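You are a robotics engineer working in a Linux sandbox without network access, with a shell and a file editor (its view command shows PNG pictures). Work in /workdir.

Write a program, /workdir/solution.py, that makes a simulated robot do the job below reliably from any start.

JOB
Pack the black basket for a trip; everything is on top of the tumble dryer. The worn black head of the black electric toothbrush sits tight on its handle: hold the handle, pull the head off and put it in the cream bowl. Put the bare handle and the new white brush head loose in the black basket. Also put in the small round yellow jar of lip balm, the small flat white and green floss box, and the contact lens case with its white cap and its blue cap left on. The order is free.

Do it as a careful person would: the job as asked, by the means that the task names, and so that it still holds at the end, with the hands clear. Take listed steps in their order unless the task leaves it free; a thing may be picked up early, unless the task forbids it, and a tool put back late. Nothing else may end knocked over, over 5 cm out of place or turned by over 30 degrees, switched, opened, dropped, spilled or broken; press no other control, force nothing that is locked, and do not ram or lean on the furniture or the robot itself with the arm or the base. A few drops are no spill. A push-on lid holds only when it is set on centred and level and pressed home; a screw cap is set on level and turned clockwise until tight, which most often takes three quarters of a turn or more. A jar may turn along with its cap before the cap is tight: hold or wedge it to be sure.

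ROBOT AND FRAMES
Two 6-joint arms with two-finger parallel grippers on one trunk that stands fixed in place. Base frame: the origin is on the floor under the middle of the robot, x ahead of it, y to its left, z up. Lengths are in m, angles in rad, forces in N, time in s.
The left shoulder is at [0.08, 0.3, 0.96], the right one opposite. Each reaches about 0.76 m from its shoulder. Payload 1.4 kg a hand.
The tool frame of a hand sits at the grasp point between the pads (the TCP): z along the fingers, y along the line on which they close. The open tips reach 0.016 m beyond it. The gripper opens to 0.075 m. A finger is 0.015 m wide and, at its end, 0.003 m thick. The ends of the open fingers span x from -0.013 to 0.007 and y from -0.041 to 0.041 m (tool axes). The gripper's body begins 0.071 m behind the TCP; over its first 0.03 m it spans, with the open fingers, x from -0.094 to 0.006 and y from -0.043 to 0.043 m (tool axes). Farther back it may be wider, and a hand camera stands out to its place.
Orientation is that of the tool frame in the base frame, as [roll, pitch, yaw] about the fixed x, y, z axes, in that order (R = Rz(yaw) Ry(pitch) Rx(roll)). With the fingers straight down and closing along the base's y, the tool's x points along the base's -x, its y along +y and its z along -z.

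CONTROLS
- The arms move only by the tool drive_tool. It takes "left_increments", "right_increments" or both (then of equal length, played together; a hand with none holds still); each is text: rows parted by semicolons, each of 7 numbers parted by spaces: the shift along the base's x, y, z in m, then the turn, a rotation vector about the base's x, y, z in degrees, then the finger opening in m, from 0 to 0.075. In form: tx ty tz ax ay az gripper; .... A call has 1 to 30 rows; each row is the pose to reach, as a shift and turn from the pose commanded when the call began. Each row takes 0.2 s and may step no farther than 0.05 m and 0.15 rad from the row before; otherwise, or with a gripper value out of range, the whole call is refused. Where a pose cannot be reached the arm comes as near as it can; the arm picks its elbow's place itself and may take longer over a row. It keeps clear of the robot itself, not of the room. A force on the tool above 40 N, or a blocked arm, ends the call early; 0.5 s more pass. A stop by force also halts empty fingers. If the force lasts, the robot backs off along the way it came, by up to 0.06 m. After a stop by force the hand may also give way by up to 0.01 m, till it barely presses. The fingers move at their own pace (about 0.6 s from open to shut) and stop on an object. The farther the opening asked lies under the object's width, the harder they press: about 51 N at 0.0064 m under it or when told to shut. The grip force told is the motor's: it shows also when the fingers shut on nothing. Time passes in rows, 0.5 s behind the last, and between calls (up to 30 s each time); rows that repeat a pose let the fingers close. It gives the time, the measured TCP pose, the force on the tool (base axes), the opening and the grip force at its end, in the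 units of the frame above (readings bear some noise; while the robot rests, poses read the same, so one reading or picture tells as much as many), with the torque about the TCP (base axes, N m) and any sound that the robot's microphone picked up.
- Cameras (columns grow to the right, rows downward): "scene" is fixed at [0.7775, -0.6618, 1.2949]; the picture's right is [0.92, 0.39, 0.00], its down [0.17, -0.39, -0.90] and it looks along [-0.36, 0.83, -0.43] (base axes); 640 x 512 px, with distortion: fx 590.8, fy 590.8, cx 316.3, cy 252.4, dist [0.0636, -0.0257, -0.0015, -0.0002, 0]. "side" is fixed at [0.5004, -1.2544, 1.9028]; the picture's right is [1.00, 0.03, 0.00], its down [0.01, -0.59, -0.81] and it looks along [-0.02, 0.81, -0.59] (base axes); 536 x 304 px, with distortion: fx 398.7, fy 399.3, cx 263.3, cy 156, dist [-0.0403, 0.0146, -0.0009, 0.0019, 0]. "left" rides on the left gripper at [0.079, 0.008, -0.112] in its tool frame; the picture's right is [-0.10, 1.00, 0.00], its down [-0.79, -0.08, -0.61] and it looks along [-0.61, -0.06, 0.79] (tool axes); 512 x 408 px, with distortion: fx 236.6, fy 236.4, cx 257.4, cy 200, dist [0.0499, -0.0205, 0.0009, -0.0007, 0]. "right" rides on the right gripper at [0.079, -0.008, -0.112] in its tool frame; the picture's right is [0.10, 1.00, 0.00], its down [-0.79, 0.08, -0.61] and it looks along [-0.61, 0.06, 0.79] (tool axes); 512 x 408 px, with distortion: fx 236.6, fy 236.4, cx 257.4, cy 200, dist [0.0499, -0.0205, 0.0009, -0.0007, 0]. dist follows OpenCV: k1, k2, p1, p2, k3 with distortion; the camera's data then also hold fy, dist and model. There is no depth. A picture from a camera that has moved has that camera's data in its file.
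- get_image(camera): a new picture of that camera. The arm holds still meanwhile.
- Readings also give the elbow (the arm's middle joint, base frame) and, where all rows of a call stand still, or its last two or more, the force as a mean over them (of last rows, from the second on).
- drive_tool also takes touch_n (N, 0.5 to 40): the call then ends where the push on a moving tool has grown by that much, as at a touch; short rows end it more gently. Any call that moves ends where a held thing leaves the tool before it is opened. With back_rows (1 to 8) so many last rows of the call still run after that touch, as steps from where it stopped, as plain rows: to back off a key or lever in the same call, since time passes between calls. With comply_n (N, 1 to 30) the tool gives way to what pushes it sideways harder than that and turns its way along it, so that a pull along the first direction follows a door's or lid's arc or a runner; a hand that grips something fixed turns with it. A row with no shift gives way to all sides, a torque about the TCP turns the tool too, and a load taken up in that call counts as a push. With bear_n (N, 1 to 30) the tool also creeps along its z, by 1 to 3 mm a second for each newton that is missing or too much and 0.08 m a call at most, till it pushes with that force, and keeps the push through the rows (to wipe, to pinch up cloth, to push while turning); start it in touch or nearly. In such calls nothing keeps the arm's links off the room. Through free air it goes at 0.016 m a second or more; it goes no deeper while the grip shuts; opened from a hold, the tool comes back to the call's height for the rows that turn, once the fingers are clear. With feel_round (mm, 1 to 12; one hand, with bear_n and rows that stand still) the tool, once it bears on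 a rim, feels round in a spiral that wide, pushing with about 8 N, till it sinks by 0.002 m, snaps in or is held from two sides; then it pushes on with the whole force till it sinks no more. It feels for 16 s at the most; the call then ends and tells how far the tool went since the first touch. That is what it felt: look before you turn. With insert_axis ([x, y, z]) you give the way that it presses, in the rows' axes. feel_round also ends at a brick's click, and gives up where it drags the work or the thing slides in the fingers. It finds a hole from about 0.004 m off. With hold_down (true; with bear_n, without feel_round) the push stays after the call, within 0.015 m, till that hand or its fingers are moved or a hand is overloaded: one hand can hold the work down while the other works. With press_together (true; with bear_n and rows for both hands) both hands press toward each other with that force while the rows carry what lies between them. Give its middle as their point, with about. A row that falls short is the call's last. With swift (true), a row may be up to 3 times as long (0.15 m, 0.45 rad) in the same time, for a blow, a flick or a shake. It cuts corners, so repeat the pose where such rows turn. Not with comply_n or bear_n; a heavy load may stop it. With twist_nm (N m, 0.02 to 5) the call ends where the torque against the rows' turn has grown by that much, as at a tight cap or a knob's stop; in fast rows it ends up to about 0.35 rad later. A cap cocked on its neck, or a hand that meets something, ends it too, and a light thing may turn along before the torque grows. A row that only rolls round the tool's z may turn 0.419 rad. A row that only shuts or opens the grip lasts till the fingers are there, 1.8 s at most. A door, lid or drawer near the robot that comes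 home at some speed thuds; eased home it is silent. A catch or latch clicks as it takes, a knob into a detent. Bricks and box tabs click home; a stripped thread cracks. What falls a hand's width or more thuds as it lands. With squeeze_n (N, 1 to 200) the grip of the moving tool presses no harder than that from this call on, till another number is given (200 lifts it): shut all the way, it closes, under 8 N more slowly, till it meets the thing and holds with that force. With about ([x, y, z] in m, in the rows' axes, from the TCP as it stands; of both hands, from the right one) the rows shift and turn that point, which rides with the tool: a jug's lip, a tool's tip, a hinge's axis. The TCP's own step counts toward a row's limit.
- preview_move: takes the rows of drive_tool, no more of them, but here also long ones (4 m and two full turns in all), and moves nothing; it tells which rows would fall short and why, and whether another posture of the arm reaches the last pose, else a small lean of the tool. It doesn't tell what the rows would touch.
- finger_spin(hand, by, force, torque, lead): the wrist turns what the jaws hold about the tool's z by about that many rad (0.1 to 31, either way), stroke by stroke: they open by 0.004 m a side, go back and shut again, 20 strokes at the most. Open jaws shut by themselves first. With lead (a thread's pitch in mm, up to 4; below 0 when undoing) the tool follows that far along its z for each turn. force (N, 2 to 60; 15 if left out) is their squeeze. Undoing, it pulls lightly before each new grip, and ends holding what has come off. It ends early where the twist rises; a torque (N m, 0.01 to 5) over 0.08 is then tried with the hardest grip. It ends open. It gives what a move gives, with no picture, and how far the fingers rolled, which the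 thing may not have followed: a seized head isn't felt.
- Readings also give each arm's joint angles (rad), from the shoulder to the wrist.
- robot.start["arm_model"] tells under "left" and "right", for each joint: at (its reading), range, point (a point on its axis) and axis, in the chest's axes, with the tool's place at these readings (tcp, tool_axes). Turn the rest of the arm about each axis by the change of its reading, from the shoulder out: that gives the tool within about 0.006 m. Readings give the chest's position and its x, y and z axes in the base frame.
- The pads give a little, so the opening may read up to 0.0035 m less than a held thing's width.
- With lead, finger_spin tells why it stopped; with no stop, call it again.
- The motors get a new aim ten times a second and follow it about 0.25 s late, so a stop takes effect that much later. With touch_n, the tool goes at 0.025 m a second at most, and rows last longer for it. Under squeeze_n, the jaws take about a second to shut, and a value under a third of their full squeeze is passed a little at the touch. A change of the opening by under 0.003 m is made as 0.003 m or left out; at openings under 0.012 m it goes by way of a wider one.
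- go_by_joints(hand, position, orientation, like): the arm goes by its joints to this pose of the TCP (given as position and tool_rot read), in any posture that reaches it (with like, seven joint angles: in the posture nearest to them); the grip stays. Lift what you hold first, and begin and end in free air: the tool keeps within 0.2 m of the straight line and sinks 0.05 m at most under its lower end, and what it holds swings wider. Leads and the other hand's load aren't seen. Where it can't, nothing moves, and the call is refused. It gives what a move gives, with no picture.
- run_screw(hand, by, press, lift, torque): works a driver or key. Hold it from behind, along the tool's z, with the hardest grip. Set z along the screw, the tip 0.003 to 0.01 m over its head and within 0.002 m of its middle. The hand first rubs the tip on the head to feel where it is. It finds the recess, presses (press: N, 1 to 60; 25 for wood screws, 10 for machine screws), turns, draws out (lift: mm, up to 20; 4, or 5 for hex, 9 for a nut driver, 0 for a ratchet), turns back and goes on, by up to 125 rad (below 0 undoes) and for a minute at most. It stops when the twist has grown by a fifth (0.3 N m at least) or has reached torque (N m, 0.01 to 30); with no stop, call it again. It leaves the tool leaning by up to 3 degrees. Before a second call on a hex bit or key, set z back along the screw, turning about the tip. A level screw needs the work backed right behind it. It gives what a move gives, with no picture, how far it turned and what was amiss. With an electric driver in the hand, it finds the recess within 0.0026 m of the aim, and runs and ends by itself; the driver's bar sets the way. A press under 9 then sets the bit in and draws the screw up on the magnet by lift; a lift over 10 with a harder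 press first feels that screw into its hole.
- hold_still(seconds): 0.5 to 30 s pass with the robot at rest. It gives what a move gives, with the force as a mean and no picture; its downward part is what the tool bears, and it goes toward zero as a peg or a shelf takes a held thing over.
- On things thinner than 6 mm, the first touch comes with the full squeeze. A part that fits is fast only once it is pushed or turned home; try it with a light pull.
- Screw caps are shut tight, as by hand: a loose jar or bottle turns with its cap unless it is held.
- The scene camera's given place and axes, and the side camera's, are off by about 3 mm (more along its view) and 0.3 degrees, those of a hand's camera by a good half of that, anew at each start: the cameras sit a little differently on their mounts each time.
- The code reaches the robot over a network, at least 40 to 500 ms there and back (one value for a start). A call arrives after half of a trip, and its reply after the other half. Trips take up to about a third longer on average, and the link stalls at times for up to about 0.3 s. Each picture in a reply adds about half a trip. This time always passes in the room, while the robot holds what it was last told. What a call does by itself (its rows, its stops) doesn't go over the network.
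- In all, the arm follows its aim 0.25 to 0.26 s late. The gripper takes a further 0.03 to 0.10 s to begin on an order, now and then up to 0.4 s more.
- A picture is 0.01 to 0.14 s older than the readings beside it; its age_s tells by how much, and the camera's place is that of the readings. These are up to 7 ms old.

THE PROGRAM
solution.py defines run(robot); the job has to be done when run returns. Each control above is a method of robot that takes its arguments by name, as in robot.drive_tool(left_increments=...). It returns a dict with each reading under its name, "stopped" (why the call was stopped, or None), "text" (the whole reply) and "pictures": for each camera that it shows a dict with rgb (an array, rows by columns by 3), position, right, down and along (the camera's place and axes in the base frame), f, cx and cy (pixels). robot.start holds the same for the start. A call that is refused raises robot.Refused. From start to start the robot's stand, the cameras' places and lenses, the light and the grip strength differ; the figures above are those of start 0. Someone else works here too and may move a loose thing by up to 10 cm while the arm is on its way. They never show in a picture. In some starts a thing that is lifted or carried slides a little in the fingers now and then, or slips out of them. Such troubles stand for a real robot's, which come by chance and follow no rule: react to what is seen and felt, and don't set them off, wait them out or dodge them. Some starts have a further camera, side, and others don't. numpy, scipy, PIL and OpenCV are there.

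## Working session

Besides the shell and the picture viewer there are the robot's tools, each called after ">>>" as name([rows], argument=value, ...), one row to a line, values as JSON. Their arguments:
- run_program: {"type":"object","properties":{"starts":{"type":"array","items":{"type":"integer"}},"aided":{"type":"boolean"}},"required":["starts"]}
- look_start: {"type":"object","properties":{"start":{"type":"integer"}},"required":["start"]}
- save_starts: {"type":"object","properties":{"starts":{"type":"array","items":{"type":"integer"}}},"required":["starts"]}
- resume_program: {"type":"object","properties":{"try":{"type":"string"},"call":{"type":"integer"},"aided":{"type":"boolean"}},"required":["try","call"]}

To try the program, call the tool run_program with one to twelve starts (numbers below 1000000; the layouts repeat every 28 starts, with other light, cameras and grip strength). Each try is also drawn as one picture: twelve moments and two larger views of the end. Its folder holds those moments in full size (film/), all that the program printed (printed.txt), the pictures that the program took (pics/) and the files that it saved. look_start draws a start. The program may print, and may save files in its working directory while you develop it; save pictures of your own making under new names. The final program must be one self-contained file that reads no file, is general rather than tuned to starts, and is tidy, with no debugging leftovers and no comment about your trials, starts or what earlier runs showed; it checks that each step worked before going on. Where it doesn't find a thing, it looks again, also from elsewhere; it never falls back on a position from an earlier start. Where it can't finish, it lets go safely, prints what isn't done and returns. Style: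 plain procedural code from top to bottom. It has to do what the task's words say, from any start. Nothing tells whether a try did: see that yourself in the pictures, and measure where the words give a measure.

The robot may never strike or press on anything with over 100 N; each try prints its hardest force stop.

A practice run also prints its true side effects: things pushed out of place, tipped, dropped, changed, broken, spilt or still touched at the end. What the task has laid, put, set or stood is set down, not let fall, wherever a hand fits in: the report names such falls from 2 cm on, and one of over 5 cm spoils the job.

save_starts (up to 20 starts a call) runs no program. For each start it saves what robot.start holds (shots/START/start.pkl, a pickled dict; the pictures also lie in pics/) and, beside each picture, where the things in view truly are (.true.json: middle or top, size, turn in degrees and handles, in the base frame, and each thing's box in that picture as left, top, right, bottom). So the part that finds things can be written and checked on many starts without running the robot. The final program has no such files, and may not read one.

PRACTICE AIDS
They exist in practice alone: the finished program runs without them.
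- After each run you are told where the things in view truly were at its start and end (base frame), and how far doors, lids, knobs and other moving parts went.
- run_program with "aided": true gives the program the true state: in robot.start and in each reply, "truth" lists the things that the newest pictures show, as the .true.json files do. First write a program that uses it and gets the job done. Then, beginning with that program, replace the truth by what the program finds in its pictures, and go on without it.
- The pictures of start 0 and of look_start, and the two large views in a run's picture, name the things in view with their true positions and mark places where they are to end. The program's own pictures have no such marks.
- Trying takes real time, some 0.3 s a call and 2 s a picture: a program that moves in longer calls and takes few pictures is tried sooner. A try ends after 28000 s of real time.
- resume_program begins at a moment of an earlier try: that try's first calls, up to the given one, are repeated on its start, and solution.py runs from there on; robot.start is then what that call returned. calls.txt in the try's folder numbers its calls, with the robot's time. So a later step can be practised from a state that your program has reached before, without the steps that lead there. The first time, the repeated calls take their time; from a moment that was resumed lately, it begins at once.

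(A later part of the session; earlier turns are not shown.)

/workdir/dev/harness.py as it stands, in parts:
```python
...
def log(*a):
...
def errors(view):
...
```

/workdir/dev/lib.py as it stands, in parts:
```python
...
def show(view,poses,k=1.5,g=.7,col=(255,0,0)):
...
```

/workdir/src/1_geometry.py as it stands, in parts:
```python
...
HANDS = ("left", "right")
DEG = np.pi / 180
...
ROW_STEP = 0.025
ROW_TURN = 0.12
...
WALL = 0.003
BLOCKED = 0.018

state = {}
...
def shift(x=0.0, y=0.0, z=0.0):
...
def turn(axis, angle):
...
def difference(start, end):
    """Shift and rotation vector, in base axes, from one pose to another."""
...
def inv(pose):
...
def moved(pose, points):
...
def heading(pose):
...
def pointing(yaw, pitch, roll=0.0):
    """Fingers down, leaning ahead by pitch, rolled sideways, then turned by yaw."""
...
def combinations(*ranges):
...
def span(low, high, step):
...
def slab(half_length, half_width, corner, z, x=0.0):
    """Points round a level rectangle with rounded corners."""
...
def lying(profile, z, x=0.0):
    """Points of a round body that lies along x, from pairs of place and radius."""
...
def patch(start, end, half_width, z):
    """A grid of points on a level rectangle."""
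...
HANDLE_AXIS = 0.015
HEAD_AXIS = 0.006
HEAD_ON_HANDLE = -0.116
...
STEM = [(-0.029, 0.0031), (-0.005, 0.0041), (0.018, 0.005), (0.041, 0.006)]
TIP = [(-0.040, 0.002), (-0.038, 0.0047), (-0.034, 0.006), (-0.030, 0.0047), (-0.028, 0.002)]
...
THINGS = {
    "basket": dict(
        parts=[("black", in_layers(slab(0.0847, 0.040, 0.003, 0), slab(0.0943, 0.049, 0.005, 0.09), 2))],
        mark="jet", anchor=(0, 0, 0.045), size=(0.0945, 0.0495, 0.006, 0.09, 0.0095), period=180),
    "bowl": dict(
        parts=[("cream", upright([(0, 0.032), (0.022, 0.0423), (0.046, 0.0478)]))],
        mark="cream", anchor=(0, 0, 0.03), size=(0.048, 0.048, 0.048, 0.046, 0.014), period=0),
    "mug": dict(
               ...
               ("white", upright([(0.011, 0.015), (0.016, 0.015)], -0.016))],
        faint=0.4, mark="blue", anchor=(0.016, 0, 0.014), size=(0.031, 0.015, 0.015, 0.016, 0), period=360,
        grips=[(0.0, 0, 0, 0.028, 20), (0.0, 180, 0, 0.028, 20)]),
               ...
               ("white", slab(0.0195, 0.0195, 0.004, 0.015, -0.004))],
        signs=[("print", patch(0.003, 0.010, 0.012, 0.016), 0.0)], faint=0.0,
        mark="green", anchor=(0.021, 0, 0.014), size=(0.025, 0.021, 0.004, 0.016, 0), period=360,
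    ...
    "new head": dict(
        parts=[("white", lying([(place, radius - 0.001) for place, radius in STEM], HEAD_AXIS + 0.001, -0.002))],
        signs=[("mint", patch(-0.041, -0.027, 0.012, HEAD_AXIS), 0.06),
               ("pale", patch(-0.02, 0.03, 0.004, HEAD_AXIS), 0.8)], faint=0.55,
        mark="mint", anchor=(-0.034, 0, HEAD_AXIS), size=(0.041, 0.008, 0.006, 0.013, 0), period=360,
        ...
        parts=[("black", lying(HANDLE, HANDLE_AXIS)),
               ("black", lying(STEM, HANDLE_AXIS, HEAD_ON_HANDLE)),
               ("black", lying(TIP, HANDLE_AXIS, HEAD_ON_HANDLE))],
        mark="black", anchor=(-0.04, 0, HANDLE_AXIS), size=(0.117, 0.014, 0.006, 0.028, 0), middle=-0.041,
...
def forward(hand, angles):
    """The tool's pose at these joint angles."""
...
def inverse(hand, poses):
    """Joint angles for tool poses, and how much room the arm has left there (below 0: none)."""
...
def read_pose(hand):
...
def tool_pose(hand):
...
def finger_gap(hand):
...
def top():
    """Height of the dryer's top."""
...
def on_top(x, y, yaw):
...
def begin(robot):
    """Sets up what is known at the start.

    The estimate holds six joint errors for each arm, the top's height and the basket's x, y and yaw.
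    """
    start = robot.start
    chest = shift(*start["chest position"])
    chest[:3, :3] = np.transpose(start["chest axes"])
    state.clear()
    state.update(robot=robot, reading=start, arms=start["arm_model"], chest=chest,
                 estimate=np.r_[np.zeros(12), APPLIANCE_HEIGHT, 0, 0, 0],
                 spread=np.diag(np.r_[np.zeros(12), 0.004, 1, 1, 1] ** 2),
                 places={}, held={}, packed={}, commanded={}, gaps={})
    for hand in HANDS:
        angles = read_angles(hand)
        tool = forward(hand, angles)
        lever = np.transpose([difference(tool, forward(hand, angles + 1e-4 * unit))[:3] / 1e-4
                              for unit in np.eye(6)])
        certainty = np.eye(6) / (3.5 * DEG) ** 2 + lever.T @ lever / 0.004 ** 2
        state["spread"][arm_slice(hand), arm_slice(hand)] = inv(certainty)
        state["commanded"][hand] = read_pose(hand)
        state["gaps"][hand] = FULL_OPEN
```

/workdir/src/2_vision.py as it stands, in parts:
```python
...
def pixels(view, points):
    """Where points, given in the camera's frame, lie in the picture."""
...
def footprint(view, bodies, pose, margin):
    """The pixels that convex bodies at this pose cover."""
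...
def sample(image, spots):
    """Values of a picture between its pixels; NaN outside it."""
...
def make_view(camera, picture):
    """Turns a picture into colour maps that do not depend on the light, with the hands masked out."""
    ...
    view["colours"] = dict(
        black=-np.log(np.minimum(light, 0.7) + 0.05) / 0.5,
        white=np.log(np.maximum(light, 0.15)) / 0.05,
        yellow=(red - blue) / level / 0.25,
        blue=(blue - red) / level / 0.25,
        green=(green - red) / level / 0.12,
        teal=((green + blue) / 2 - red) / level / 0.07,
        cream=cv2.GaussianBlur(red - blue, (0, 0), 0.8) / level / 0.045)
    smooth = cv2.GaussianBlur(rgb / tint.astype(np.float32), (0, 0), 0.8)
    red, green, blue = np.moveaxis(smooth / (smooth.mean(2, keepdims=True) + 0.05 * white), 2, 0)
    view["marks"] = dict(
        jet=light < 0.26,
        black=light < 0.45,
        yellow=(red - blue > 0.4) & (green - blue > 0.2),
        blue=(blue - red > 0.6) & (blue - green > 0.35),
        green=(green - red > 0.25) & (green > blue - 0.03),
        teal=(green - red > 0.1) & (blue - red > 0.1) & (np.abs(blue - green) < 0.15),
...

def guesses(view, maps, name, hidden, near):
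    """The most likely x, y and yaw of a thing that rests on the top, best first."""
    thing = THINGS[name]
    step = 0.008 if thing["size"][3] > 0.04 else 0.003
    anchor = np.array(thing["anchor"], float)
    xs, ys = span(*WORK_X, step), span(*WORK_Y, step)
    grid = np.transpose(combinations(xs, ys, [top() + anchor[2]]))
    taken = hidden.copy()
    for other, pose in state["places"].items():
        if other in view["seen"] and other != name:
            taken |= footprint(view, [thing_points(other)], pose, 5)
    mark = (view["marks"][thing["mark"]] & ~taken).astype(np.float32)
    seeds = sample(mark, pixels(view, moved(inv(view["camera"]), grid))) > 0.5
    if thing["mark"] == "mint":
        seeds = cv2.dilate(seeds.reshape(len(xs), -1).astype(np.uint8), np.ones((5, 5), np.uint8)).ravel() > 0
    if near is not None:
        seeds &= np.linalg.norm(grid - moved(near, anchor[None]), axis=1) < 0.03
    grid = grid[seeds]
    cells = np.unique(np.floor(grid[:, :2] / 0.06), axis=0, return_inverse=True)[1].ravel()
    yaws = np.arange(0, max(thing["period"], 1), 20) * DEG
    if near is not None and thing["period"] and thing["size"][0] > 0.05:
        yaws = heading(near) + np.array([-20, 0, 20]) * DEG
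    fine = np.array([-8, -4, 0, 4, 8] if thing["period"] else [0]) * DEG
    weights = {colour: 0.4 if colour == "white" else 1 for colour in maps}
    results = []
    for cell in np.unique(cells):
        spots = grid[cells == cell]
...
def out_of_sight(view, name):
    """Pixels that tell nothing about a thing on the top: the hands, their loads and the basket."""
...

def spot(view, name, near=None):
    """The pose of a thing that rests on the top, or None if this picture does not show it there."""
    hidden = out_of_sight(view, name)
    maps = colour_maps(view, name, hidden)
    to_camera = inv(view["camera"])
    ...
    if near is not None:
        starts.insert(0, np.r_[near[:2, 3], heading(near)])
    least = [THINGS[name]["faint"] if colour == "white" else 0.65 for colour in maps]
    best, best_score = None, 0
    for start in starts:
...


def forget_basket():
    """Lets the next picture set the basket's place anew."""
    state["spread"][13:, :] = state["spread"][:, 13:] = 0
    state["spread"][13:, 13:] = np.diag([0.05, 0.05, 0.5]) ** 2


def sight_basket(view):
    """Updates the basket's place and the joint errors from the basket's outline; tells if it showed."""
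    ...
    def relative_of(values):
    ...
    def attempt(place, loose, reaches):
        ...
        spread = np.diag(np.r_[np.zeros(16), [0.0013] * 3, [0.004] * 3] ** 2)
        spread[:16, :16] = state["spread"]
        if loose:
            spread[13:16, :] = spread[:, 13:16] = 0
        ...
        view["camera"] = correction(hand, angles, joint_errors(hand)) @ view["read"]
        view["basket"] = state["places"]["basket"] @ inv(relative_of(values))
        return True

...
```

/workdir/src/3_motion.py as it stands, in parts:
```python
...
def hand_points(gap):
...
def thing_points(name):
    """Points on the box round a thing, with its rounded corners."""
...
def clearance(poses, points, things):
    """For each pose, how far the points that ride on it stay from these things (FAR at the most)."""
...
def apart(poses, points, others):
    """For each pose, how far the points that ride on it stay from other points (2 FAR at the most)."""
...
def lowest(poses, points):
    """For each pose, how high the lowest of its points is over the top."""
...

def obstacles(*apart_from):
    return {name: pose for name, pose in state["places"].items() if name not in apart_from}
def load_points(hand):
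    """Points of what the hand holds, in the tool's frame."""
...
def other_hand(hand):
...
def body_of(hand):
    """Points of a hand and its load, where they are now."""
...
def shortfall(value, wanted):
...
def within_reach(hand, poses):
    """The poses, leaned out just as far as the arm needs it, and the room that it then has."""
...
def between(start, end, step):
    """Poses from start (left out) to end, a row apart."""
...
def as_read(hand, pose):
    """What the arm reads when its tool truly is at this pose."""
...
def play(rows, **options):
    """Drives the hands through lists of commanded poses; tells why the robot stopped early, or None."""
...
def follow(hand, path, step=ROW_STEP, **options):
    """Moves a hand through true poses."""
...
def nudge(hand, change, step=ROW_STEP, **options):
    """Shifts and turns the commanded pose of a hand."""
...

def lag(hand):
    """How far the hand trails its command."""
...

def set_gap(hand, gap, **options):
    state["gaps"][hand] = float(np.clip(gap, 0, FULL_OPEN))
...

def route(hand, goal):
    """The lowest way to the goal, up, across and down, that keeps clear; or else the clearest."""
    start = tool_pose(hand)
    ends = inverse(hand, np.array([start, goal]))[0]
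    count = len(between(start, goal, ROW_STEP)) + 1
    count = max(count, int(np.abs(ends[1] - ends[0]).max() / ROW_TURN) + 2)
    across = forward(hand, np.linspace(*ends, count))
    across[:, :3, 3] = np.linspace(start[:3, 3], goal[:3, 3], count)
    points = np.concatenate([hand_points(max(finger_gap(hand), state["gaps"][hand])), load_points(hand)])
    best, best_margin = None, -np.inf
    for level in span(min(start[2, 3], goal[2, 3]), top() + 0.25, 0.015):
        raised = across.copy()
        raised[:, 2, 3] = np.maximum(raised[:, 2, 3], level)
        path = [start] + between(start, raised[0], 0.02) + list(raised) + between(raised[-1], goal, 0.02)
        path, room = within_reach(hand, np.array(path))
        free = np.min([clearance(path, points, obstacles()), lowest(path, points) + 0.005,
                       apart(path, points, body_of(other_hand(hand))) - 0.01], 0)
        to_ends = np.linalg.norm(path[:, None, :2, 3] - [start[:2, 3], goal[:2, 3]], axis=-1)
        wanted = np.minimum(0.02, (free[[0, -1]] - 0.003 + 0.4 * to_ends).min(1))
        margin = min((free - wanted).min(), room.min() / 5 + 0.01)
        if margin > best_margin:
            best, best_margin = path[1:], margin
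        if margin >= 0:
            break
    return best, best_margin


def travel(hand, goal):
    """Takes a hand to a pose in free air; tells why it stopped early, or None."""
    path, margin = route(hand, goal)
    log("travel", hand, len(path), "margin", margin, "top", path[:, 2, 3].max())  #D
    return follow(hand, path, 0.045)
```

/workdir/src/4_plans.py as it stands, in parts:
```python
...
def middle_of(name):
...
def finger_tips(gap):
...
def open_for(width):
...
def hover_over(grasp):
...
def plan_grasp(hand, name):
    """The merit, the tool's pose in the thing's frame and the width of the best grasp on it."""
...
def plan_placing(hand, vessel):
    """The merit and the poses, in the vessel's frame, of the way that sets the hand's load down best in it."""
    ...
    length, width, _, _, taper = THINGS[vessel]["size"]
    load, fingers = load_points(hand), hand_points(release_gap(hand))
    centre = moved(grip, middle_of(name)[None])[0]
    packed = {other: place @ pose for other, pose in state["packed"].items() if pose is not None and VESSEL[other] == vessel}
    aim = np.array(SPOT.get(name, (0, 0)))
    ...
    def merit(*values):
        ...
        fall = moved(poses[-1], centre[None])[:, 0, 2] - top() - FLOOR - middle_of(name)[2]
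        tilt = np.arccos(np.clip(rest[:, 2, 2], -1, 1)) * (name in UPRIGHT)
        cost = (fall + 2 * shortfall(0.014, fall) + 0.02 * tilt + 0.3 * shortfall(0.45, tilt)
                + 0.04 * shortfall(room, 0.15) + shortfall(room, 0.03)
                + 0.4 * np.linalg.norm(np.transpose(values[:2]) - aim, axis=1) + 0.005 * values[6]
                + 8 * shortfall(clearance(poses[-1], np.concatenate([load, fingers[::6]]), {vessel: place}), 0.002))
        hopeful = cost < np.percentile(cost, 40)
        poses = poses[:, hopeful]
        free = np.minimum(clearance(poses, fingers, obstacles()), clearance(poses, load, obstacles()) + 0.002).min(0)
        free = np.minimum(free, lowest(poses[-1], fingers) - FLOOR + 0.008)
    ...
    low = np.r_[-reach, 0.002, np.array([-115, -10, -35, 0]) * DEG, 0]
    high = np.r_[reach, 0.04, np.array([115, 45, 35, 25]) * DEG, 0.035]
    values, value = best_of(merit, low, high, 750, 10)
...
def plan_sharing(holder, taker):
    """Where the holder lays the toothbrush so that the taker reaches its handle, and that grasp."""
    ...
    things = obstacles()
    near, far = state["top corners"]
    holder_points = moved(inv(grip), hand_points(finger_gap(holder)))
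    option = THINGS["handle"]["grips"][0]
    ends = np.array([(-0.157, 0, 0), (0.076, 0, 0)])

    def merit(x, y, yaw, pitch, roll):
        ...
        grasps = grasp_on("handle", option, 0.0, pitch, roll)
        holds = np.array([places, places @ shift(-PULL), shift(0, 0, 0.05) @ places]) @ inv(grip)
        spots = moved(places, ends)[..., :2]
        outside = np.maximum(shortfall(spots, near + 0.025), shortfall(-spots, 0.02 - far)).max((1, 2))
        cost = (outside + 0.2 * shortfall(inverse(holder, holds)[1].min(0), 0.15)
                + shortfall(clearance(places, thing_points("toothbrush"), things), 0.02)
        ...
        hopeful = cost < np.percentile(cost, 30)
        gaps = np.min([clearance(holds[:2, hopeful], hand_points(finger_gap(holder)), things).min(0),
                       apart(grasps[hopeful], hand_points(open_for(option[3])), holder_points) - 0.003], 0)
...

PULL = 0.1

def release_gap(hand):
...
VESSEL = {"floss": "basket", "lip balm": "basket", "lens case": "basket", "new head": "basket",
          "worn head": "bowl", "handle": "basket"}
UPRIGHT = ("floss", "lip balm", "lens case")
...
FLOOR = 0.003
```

View /workdir/dev/v.png

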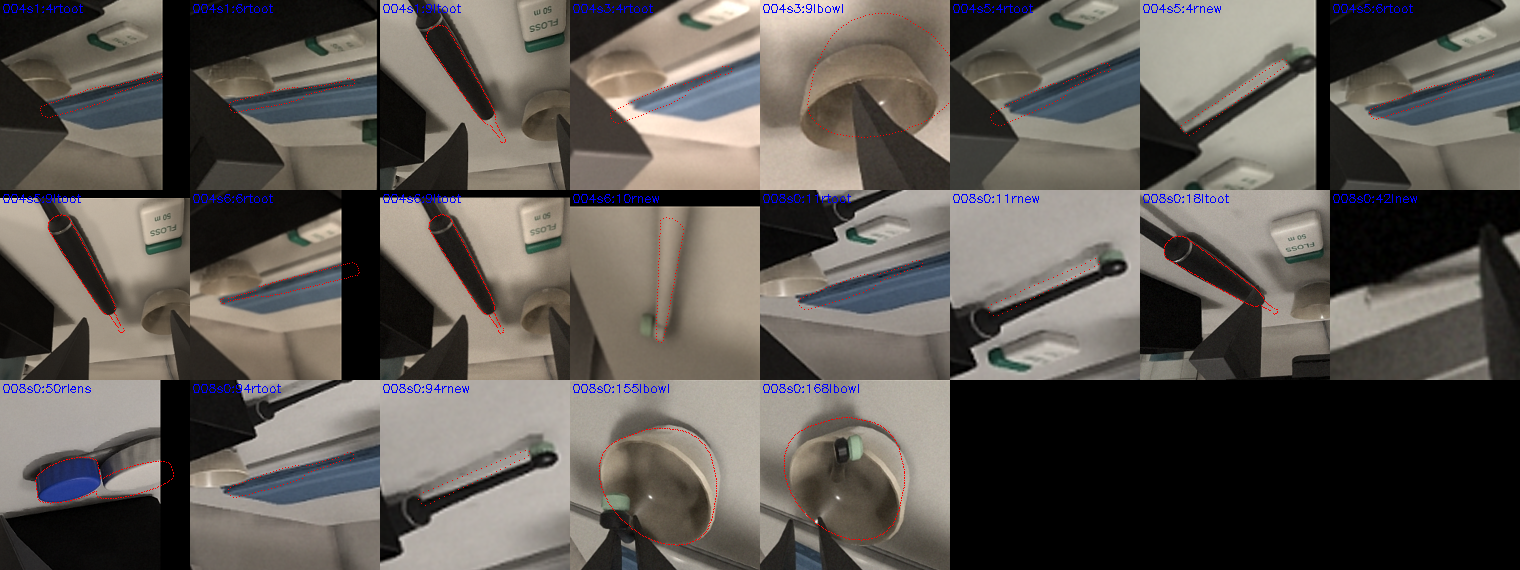

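```bash
cd /workdir && python - <<'E'
s=open('src/1_geometry.py').read()
s=s.replace('''               ("black", lying(STEM, HANDLE_AXIS, HEAD_ON_HANDLE)),
               ("black", lying(TIP, HANDLE_AXIS, HEAD_ON_HANDLE))],''','''               ("dark", lying(STEM, HANDLE_AXIS, HEAD_ON_HANDLE)),
               ("dark", lying(TIP, HANDLE_AXIS, HEAD_ON_HANDLE))],''')
s=s.replace('''("pale", patch(-0.02, 0.03, 0.004, HEAD_AXIS), 0.8)], faint=0.55,''','''("pale", patch(-0.03, 0.03, 0.011, HEAD_AXIS), 0.88)], least=[0.55],''')
s=s.replace("0.016), 0.0)], faint=0.0,","0.016), 0.0)], least=[0.65, 0.0],").replace("faint=0.4, mark","least=[0.65, 0.4], mark")
s=s.replace('''        mark="cream", anchor''','''        signs=[("cream", patch(-0.025, 0.025, 0.025, 0.046), 0.5)], least=[0.45],
        mark="cream", anchor''')
s=s.replace("HEAD_AXIS + 0.001, -0.002))],","HEAD_AXIS + 0.001, -0.005))],")
s=s.replace("places={}, held={}, packed={}, commanded={}, gaps={})","places={}, held={}, packed={}, commanded={}, gaps={}, widths={}, taken_at={},\n                 resting=[\"mug\", \"bowl\", \"lip balm\", \"floss\", \"lens case\", \"toothbrush\", \"new head\"])")
open('src/1_geometry.py','w').write(s)

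s=open('src/2_vision.py').read()
s=s.replace('''    least = [THINGS[name]["faint"] if colour == "white" else 0.65 for colour in maps]
''','''    least = THINGS[name].get("least", 0.65)
''')
s=s.replace('''    smooth = cv2.GaussianBlur(rgb / tint''','''    view["colours"]["dark"] = view["colours"]["black"]
    smooth = cv2.GaussianBlur(rgb / tint''')
s=s.replace('''    grid = grid[seeds]
''','''    grid = grid[seeds & (np.linalg.norm(grid - view["camera"][:3, 3], axis=1) < sight_range(name))]
''')
s=s.replace('''def guesses(''','''def sight_range(name):
    return 0.55 if THINGS[name]["size"][3] > 0.04 else 0.4


def guesses(''')
s=s.replace('''def spot(view, name, near=None):''','''def in_sight(view, name, pose):
    """The share of a thing at this pose that the picture would show."""
    points = moved(inv(view["camera"]) @ pose, thing_points(name))
    if points[:, 2].min() < 0.03 or np.linalg.norm(points.mean(0)) > sight_range(name):
        return 0.0
    return np.mean(sample((~out_of_sight(view, name)).astype(np.float32), pixels(view, points)) > 0.5)


def spot(view, name, near=None):''')
s=s.replace('''def forget_basket():
    """Lets the next picture set the basket's place anew."""
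    state["spread"][13:, :] = state["spread"][:, 13:] = 0
    state["spread"][13:, 13:] = np.diag([0.05, 0.05, 0.5]) ** 2
''','''def shows_inside(view, name, vessel):
    """Whether the colour of a thing shows in the opening of a vessel."""
    length, width, corner, height, _ = THINGS[vessel]["size"]
    opening = footprint(view, [slab(length - 0.006, width - 0.006, max(corner - 0.006, 0), height)], state["places"][vessel], 0)
    return (view["marks"][THINGS[name]["mark"]] & opening & ~view["hidden"]).sum() >= 12
''')
s=s.replace('''        view["basket"] = state["places"]["basket"] @ inv(relative_of(values))
''','')
s=s.replace('''        spread[:16, :16] = state["spread"]
''','''        spread[:16, :16] = state["spread"] + np.diag(np.r_[[0.0015] * 12, 0, 0.0007, 0.0007, 0.004] ** 2)
''')
open('src/2_vision.py','w').write(s)

s=open('src/3_motion.py').read()
a=s.index('def lag(');b=s.index('def set_gap')
s=s[:a]+'''def pressing(hand):
    """How far under the hand its command lies."""
    return read_pose(hand)[2, 3] - state["commanded"][hand][2, 3]


def approach(hand, path):
    """Goes from pose to pose, making up for the soft joints each time; tells whether nothing was in the way."""
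    for pose in path:
        miss = difference(read_pose(hand), as_read(hand, pose))
        if np.linalg.norm(miss[:3]) > 0.0015 and (nudge(hand, miss, 0.012) or pressing(hand) > BLOCKED):
            return False
    return True


'''+s[b:]
a=s.index('def route(')
s=s[:a]+'''def route(hand, goal):
    """The lowest and straightest way to the goal, up, across and down, that keeps clear; or else the clearest."""
    start = tool_pose(hand)
    ends = inverse(hand, np.array([start, goal]))[0]
    count = max(len(between(start, goal, ROW_STEP)) + 1, int(np.abs(ends[1] - ends[0]).max() / ROW_TURN) + 2)
    across = forward(hand, np.linspace(*ends, count))
    across[:, :3, 3] = np.linspace(start[:3, 3], goal[:3, 3], count)
    arc = np.sin(np.linspace(0, np.pi, count))
    load, others = load_points(hand), body_of(other_hand(hand))
    points = np.concatenate([hand_points(max(finger_gap(hand), state["gaps"][hand])), load])
    bends = span(-0.06, 0.06, 0.03) if len(load) else [0]
    options = np.transpose(combinations(span(min(start[2, 3], goal[2, 3]), top() + 0.25, 0.015), bends, bends))
    best, best_margin = None, -np.inf
    for level, x, y in sorted(options, key=lambda option: option[0] + 0.6 * np.hypot(*option[1:])):
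        raised = shift(x * arc, y * arc, shortfall(across[:, 2, 3], level)) @ across
        path = np.array([start] + between(start, raised[0], 0.02) + list(raised) + between(raised[-1], goal, 0.02))
        to_ends = np.linalg.norm(path[:, None, :2, 3] - [start[:2, 3], goal[:2, 3]], axis=-1)
        path, room = within_reach(hand, path)
        free = np.minimum(clearance(path, points, obstacles()), lowest(path, points) + 0.005)
        if len(load):
            free = np.minimum(free, over_top(moved(path, load).mean(1)) + 0.02)
        free = np.minimum(free, apart(path, points[::3], others) - 0.01)
        wanted = np.minimum(0.02, (free[[0, -1]] - 0.003 + 0.4 * to_ends).min(1))
        margin = min((free - wanted).min(), room.min() / 5 + 0.01)
        if margin > best_margin:
            best, best_margin = path[1:], margin
        if margin >= 0:
            break
    return best, best_margin


def travel(hand, goal):
    """Takes a hand to a pose in free air; tells why it stopped early, or None."""
    path, margin = route(hand, goal)
    log("travel", hand, len(path), "margin", margin, "top", path[:, 2, 3].max())  #D
    return follow(hand, path, 0.045)


'''
s=s.replace('''def obstacles(''','''def over_top(points):
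    """How far points lie inside the part of the top that things were seen to stand on."""
    near, far = state["known top"]
    return np.minimum(points[..., :2] - near, far - points[..., :2]).min(-1)


def obstacles(''')
open('src/3_motion.py','w').write(s)

s=open('src/4_plans.py').read()
s=s.replace('''    near, far = state["top corners"]
''','''    near, far = state["known top"]
''').replace('''        spots = moved(places, ends)[..., :2]
        outside = np.maximum(shortfall(spots, near + 0.025), shortfall(-spots, 0.02 - far)).max((1, 2))
''','''        outside = shortfall(over_top(moved(places, ends)), 0.025).max(1)
''').replace("ends = np.array([(-0.157, 0, 0), (0.076, 0, 0)])","ends = np.array([(-0.1, 0, 0), (0.076, 0, 0)])").replace("PULL = 0.1","PULL = 0.18")
s=s.replace("holds = np.array([places, places @ shift(-PULL), shift(0, 0, 0.05) @ places]) @ inv(grip)","holds = np.array([places, places @ shift(-PULL / 2), places @ shift(-PULL), shift(0, 0, 0.05) @ places]) @ inv(grip)").replace("clearance(holds[:2, hopeful]","clearance(holds[:3, hopeful]")
s=s.replace('''        tilt = np.arccos(np.clip(rest[:, 2, 2], -1, 1)) * (name in UPRIGHT)
''','''        tilt = np.arccos(np.clip(rest[:, 2, 2], -1, 1)) if name in UPRIGHT else np.abs(np.arcsin(rest[:, 2, 0]))
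''')
s=s.replace('''    load, fingers = load_points(hand), hand_points(release_gap(hand))
''','''    load, fingers = load_points(hand), hand_points(release_gap(hand))
    slack = 0.008 if vessel == "bowl" else 0.002
''')
s=s.replace('''clearance(poses[-1], np.concatenate([load, fingers[::6]]), {vessel: place}), 0.002))''','''clearance(poses[-1], np.concatenate([load, fingers[::6]]), {vessel: place}), 0.004 - slack))''').replace("clearance(poses, load, obstacles()) + 0.002)","clearance(poses, load, obstacles()) + slack)")
s=s.replace("high = np.r_[reach, 0.04,","high = np.r_[reach, 0.045,")
open('src/4_plans.py','w').write(s)
s=open('src/1_geometry.py').read()
s=s.replace("BLOCKED = 0.018","BLOCKED = 0.02")
open('src/1_geometry.py','w').write(s)
E
cat > src/5_task.py <<'E'
# ---------------------------------------------------------------- looking about

# x, y, z, yaw and pitch of the left hand; the right hand takes their mirror images.
VIEWPOINTS = [(0.33, 0.27, 1.04, -15, 33), (0.42, 0.22, 1.01, -45, 28), (0.44, 0.24, 1.0, 0, 35),
              (0.35, 0.12, 1.04, -10, 18), (0.36, 0.30, 1.0, 5, 10), (0.5, 0.16, 1.0, -20, 38),
              (0.3, 0.1, 1.02, -30, 5)]
PARKING = (0.33, 0.36, 1.02, 0, 15)


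def mirrored(hand, x, y, z, yaw, pitch):
    side = 1 if hand == "left" else -1
    return shift(x, side * y, z) @ pointing(side * yaw * DEG, pitch * DEG)


def park(hand):
    """Takes an empty hand out of the other one's way."""
    goal = mirrored(hand, *PARKING)
    if hand not in state["taken_at"] and np.linalg.norm(difference(tool_pose(hand), goal)[:3]) > 0.04:
        travel(hand, goal)


def look(hand, sought=None):
    """Takes a picture and brings the places of the things in it up to date."""
    view = make_view(hand, state["robot"].get_image(camera=hand)["pictures"][hand])
    if sight_basket(view):
        view["seen"].append("basket")
    for name in state["resting"]:
        known = state["places"].get(name)
        share = 0 if known is None else in_sight(view, name, known)
        pose = spot(view, name, known) if share > 0.3 else None
        if pose is None and (known is None or name == sought or share > 0.9):
            pose = spot(view, name)
        if pose is not None:
            state["places"][name] = pose
            view["seen"].append(name)
    log("look", hand, errors(view))  #D
    return view


def search(name, hands):
    """Looks for a thing from one viewpoint after the other; tells whether it showed on the top."""
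    for hand in hands:
        park(other_hand(hand))
        for viewpoint in VIEWPOINTS:
            travel(hand, mirrored(hand, *viewpoint))
            view = look(hand, name)
            if name in view["seen"]:
                return True
            if name in VESSEL and VESSEL[name] in view["seen"] and name in state["dropped"] and name in TELLING and shows_inside(view, name, VESSEL[name]):
                return False
    return False


TELLING = ("floss", "lip balm", "lens case", "worn head")


def survey():
    """Finds the things on the top, and with the basket the errors of both arms."""
    play({hand: between(state["commanded"][hand], shift(0, 0, 0.1) @ state["commanded"][hand], ROW_STEP)
          for hand in HANDS})
    for hand in HANDS:
        for viewpoint in VIEWPOINTS[:3]:
            travel(hand, mirrored(hand, *viewpoint))
            look(hand)
    for name in ["basket"] + state["resting"]:
        if name not in state["places"] and name != "mug":
            search(name, HANDS)
    points = np.concatenate([moved(pose, thing_points(name))[:, :2] for name, pose in state["places"].items()])
    state["known top"] = points.min(0), points.max(0)


# ---------------------------------------------------------------- taking and setting down

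def holds(hand):
    """Whether the hand still has its load; a lost one counts as lying somewhere on the top."""
    if hand in state["held"] and finger_gap(hand) < 0.6 * state["widths"][hand]:
        name, grip = state["held"].pop(hand)
        del state["taken_at"][hand]
        state["resting"].append(name)
        state["dropped"][name] = tool_pose(hand) @ grip
        log("LOST", name, tool_pose(hand))  #D
    return hand in state["held"]


def grip_on(hand, name, grasp, width, squeeze):
    """Shuts the fingers on a resting thing; tells whether they have it."""
    height = lowest(tool_pose(hand), finger_tips(open_for(width)))
    set_gap(hand, 0, squeeze_n=squeeze)
    log("gap", finger_gap(hand), state["reading"][hand + "_finger_force"])  #D
    if abs(finger_gap(hand) - width) > 0.007:
        return False
    grip = inv(shift(0, 0, -height) @ tool_pose(hand)) @ state["places"].pop(name)
    grip[1, 3] -= moved(grip, np.array([[grasp[0, 3], 0, middle_of(name)[2]]]))[0, 1]
    state["held"][hand], state["widths"][hand], state["taken_at"][hand] = (name, grip), finger_gap(hand), tool_pose(hand)
    state["resting"].remove(name)
    return True


def reach_down(hand, goal):
    """From over a grasp, brings the finger tips down to the top; tells whether they got there."""
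    arrived = approach(hand, [goal @ shift(0, 0, -0.03), goal @ shift(0, 0, -0.012), shift(0, 0, -0.004) @ goal])
    height = lowest(tool_pose(hand), finger_tips(finger_gap(hand)))
    log("down", arrived, height, "miss", difference(tool_pose(hand), goal)[:3], state["reading"][hand + "_contact_force"], "press", pressing(hand))  #D
    nudge(hand, np.r_[0, 0, pressing(hand) + 0.002, 0, 0, 0])
    return height < 0.007


def choose_hand(name):
    return max(HANDS, key=lambda hand: plan_grasp(hand, name)[0])


def pick(hand, name, squeeze):
    """Takes a thing from the top; tells whether the hand has it."""
    park(other_hand(hand))
    for _ in range(3):
        merit, grasp, width = plan_grasp(hand, name)
        place = state["places"][name]
        log("grasp", name, merit, place @ grasp)  #D
        state["gaps"][hand] = open_for(width)
        travel(hand, hover_over(place @ grasp))
        if name not in look(hand, name)["seen"]:
            del state["places"][name]
            return False
        if not THINGS[name]["period"]:
            state["places"][name] = on_top(*state["places"][name][:2, 3], heading(place))
        goal = state["places"][name] @ grasp
        if np.abs(difference(place @ grasp, goal) / np.repeat([0.012, 0.2], 3)).max() > 1:
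            continue
        if reach_down(hand, goal):
            look(hand)  #D
            if grip_on(hand, name, grasp, width, squeeze):
                return True
        set_gap(hand, open_for(width))
        follow(hand, [hover_over(goal)])
    return False


def release(hand):
    set_gap(hand, release_gap(hand))
    del state["taken_at"][hand]
    return state["held"].pop(hand)


def put_away(hand):
    """Sets the hand's load down in its vessel; tells whether it lies there."""
    name = state["held"][hand][0]
    vessel = VESSEL[name]
    for _ in range(4):
        merit, way = plan_placing(hand, vessel)
        place = state["places"][vessel]
        travel(hand, place @ way[0])
        if not holds(hand):
            return False
        if vessel not in look(hand, vessel)["seen"]:
            log("NOVESSEL")  #D
        if not THINGS[vessel]["period"]:
            state["places"][vessel] = on_top(*state["places"][vessel][:2, 3], heading(place))
        if np.abs(difference(place, state["places"][vessel]) / np.repeat([0.015, 0.15], 3)).max() > 1:
            continue
        path = state["places"][vessel] @ way
        arrived = approach(hand, list(path) + [path[-1]])
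        log("placed", arrived, inv(state["places"][vessel]) @ tool_pose(hand), "miss", difference(tool_pose(hand), path[-1])[:3], state["reading"][hand + "_contact_force"], pressing(hand))  #D
        look(hand)  #D
        low = lowest(tool_pose(hand), load_points(hand)) < 0.045 if hand in state["held"] else False
        if holds(hand) and low:
            nudge(hand, np.r_[0, 0, max(pressing(hand) - 0.004, 0), 0, 0, 0])
            rest = inv(state["places"][vessel]) @ tool_pose(hand) @ release(hand)[1]
            centre = moved(rest, middle_of(name)[None])[0]
            state["packed"][name] = shift(*centre[:2], FLOOR) @ turn("z", heading(rest)) @ shift(-middle_of(name)[0])
        approach(hand, [pose for pose in path[::-1] if pose[2, 3] > tool_pose(hand)[2, 3] + 0.005])
        if not holds(hand):
            view = look(hand)
            log("inside", shows_inside(view, name, vessel))  #D
            return name in state["packed"]
    return False


def pack(name):
    """Brings a thing into its vessel, also after it has slipped or been moved."""
    for _ in range(5):
        hand = next((hand for hand in HANDS if holds(hand) and state["held"][hand][0] == name), None)
        if hand is None:
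            if name not in state["places"] and not search(name, sorted(HANDS, key=lambda hand: hand != state["last hand"])):
                return
            hand = state["last hand"] = choose_hand(name)
            if not pick(hand, name, 200 if name == "handle" else 20):
                continue
        if put_away(hand):
            return


def lay_out_brush():
    """The left hand takes the toothbrush by its head and lays it where the right hand reaches the handle."""
    if "toothbrush" not in state["places"] and not search("toothbrush", HANDS):
        return None
    if not pick("left", "toothbrush", 200):
        return None
    place, grasp = plan_sharing("left", "right")
    hold = place @ inv(state["held"]["left"][1])
    travel("left", shift(0, 0, 0.02) @ hold)
    look("left")  #D
    if holds("left"):
        approach("left", [shift(0, 0, 0.008) @ hold, hold, hold])
    return grasp if holds("left") else None


def take_apart():
    """The right hand holds the handle and the left hand pulls the head off; tells whether it came off."""
    grasp = lay_out_brush()
    if grasp is None:
        return False
    brush_grip = state["held"]["left"][1]
    place = tool_pose("left") @ brush_grip
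    state["places"]["handle"] = on_top(*place[:2, 3], heading(place))
    state["held"]["left"] = ("worn head", brush_grip @ shift(HEAD_ON_HANDLE, 0, HANDLE_AXIS - HEAD_AXIS))
    state["resting"].append("handle")
    state["gaps"]["right"] = open_for(0.027)
    travel("right", hover_over(state["places"]["handle"] @ grasp))
    look("right")
    place = state["places"]["handle"]
    if not (reach_down("right", place @ grasp) and grip_on("right", "handle", grasp, 0.027, 200)):
        return False
    play({hand: between(state["commanded"][hand], shift(0, 0, 0.015) @ state["commanded"][hand], 0.008) for hand in HANDS})
    start = [tool_pose(hand) for hand in HANDS]
    spacing = np.linalg.norm(difference(*start)[:3])
    for _ in range(9):
        nudge("left", np.r_[-0.02 * place[:3, 0], 0, 0, 0], 0.005)
        log("pull", *[(inv(place)[:3, :3] @ difference(first, tool_pose(hand)).reshape(2, 3).T).T.ravel() for first, hand in zip(start, HANDS)], *[finger_gap(hand) for hand in HANDS], "pop" in state["reading"]["text"])  #D
        if np.linalg.norm(difference(*map(tool_pose, HANDS))[:3]) > spacing + 0.045:
            break
    look("right")  #D
    if holds("right"):
        approach("right", [state["taken_at"]["right"]] * 2)
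        set_gap("right", 0.033)
        look("right")  #D
        set_gap("right", 0)
    return True


def run(robot):
    begin(robot)
    state.update({"dropped": {}, "last hand": "left"})
    survey()
    for name in ("floss", "lip balm", "lens case", "new head"):
        pack(name)
    for _ in range(3):
        if take_apart():
            pack("worn head")
            pack("handle")
            break
    for hand in HANDS:
        park(hand)
    log("packed", list(state["packed"]))  #D
E
sed -i 's/top corners/known top/' dev/t3.py; python dev/build.py; cd dev; python t3.py; python t5.py all 004 008
```

```text
1340 lines
0 grasp -0.003 yaw -0 pitch 37 roll -0 (array([ 0.398, -0.246]), array([0.786, 0.268]))
share merit -0.043 [ 0.438 -0.166] [-64.  20.  -1.]
1.2s (array([ 0.274,  0.577,  1.508,  1.112,  1.224, -1.767]), np.float64(0.2321390145282783)) (array([ 0.807,  0.575,  1.621,  0.325,  1.39 , -0.247]), np.float64(1.0552199051746247)) apart [0.02]
plan handle right merit -0.045 [-0.004 -0.003  0.002] [-33.  25.  -2.  24.] 0.016
   rest [-0.004 -0.003  0.025] yaw 177 tilt 5 room [0.715 0.133] free 0.0025 0.003
1 grasp -0.003 yaw -0 pitch 37 roll -0 (array([ 0.348, -0.146]), array([0.736, 0.368]))
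share merit -0.037 [ 0.41  -0.087] [-50.  19.  -2.]
1.1s (array([ 0.485,  0.6  ,  1.47 ,  1.12 ,  1.236, -1.802]), np.float64(0.19707746595679138)) (array([ 0.821,  0.289,  2.052,  0.159,  1.543, -0.037]), np.float64(0.9427766189842415)) apart [0.019]
plan handle right merit -0.052 [-0.006  0.002  0.002] [-43.  27.   3.  12.] 0.003
   rest [-0.006  0.002  0.03 ] yaw 179 tilt 9 room [0.118 0.052] free 0.0028 0.002
2 grasp -0.003 yaw -0 pitch 37 roll -0 (array([ 0.348, -0.196]), array([0.736, 0.318]))
share merit -0.038 [ 0.405 -0.119] [-55.  21.  -0.]
1.1s (array([ 0.405,  0.546,  1.56 ,  1.108,  1.208, -1.791]), np.float64(0.20891488282608278)) (array([ 0.849,  0.363,  1.949,  0.19 ,  1.504, -0.089]), np.float64(1.0449900495848483)) apart [0.021]
plan handle right merit -0.042 [-0.004  0.002  0.01 ] [-36.  22.   0.  16.] 0.015
   rest [-0.004  0.002  0.027] yaw -177 tilt 1 room [0.462 0.149] free 0.0029 0.0033
004s3:9l bowl MISS vis 0.82 d 0.30 [0.29] [0.84] [0.5 0. ] 0.47
004s3:13l new head WRONG [  91. -461. -132.] vis 0.00 d 0.52 [0.57] [0.89] [0.05 0.08 0.  ] 0.62
004s5:12r new head MISS vis 0.95 d 0.23 [0.97] [0.81] [ 0.   -0.01  0.  ] 0.91
004s6:12r new head MISS vis 1.00 d 0.23 [0.92] [1.] [ 0.14 -0.05  0.  ] 0.97
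004s6:13l new head WRONG [  96. -463. -137.] vis 0.00 d 0.51 [0.63] [0.73] [0.12 0.09 0.  ] 0.68
008s0:4l floss MISS vis 1.00 d 0.41
008s0:68r new head WRONG [-5. 32. 28.] vis 1.00 d 0.27 [0.6] [1.] [0.14 0.12 0.  ] 0.72
008s0:101r new head MISS vis 1.00 d 0.16 [0.86] [1.] [ 0.14 -0.05  0.  ] 0.91
008s0:125l toothbrush MISS vis 1.00 d 0.23 [0.76 0.61] [1. 1.] [0] 0.69
008s0:168l bowl MISS vis 0.93 d 0.19 [0.31] [0.93] [0.43 0.  ] 0.5
bowl {'ok': 27, 'miss': 2} mean [-2.7  1.4  0. ] sd [0.2 0.9 0. ] t 0.04
floss {'ok': 27, 'miss': 1} mean [-2.7  2.3 -0.7] sd [2.4 1.4 1. ] t 0.09
toothbrush {'ok': 23, 'miss': 1} mean [0.6 1.4 0.6] sd [3.8 0.9 0.3] t 0.67
lip balm {'ok': 28} mean [1.4 0.4 0. ] sd [1.1 1.3 0. ] t 0.02
lens case {'ok': 24} mean [ 0.4 -1.5 -0.9] sd [1.1 1.4 3.2] t 0.09
new head {'ok': 24, 'wrong': 3, 'miss': 3} mean [-1.6 -0.8  0.9] sd [3.5 1.2 0.6] t 0.08
mug {'ok': 15} t 0.03
```

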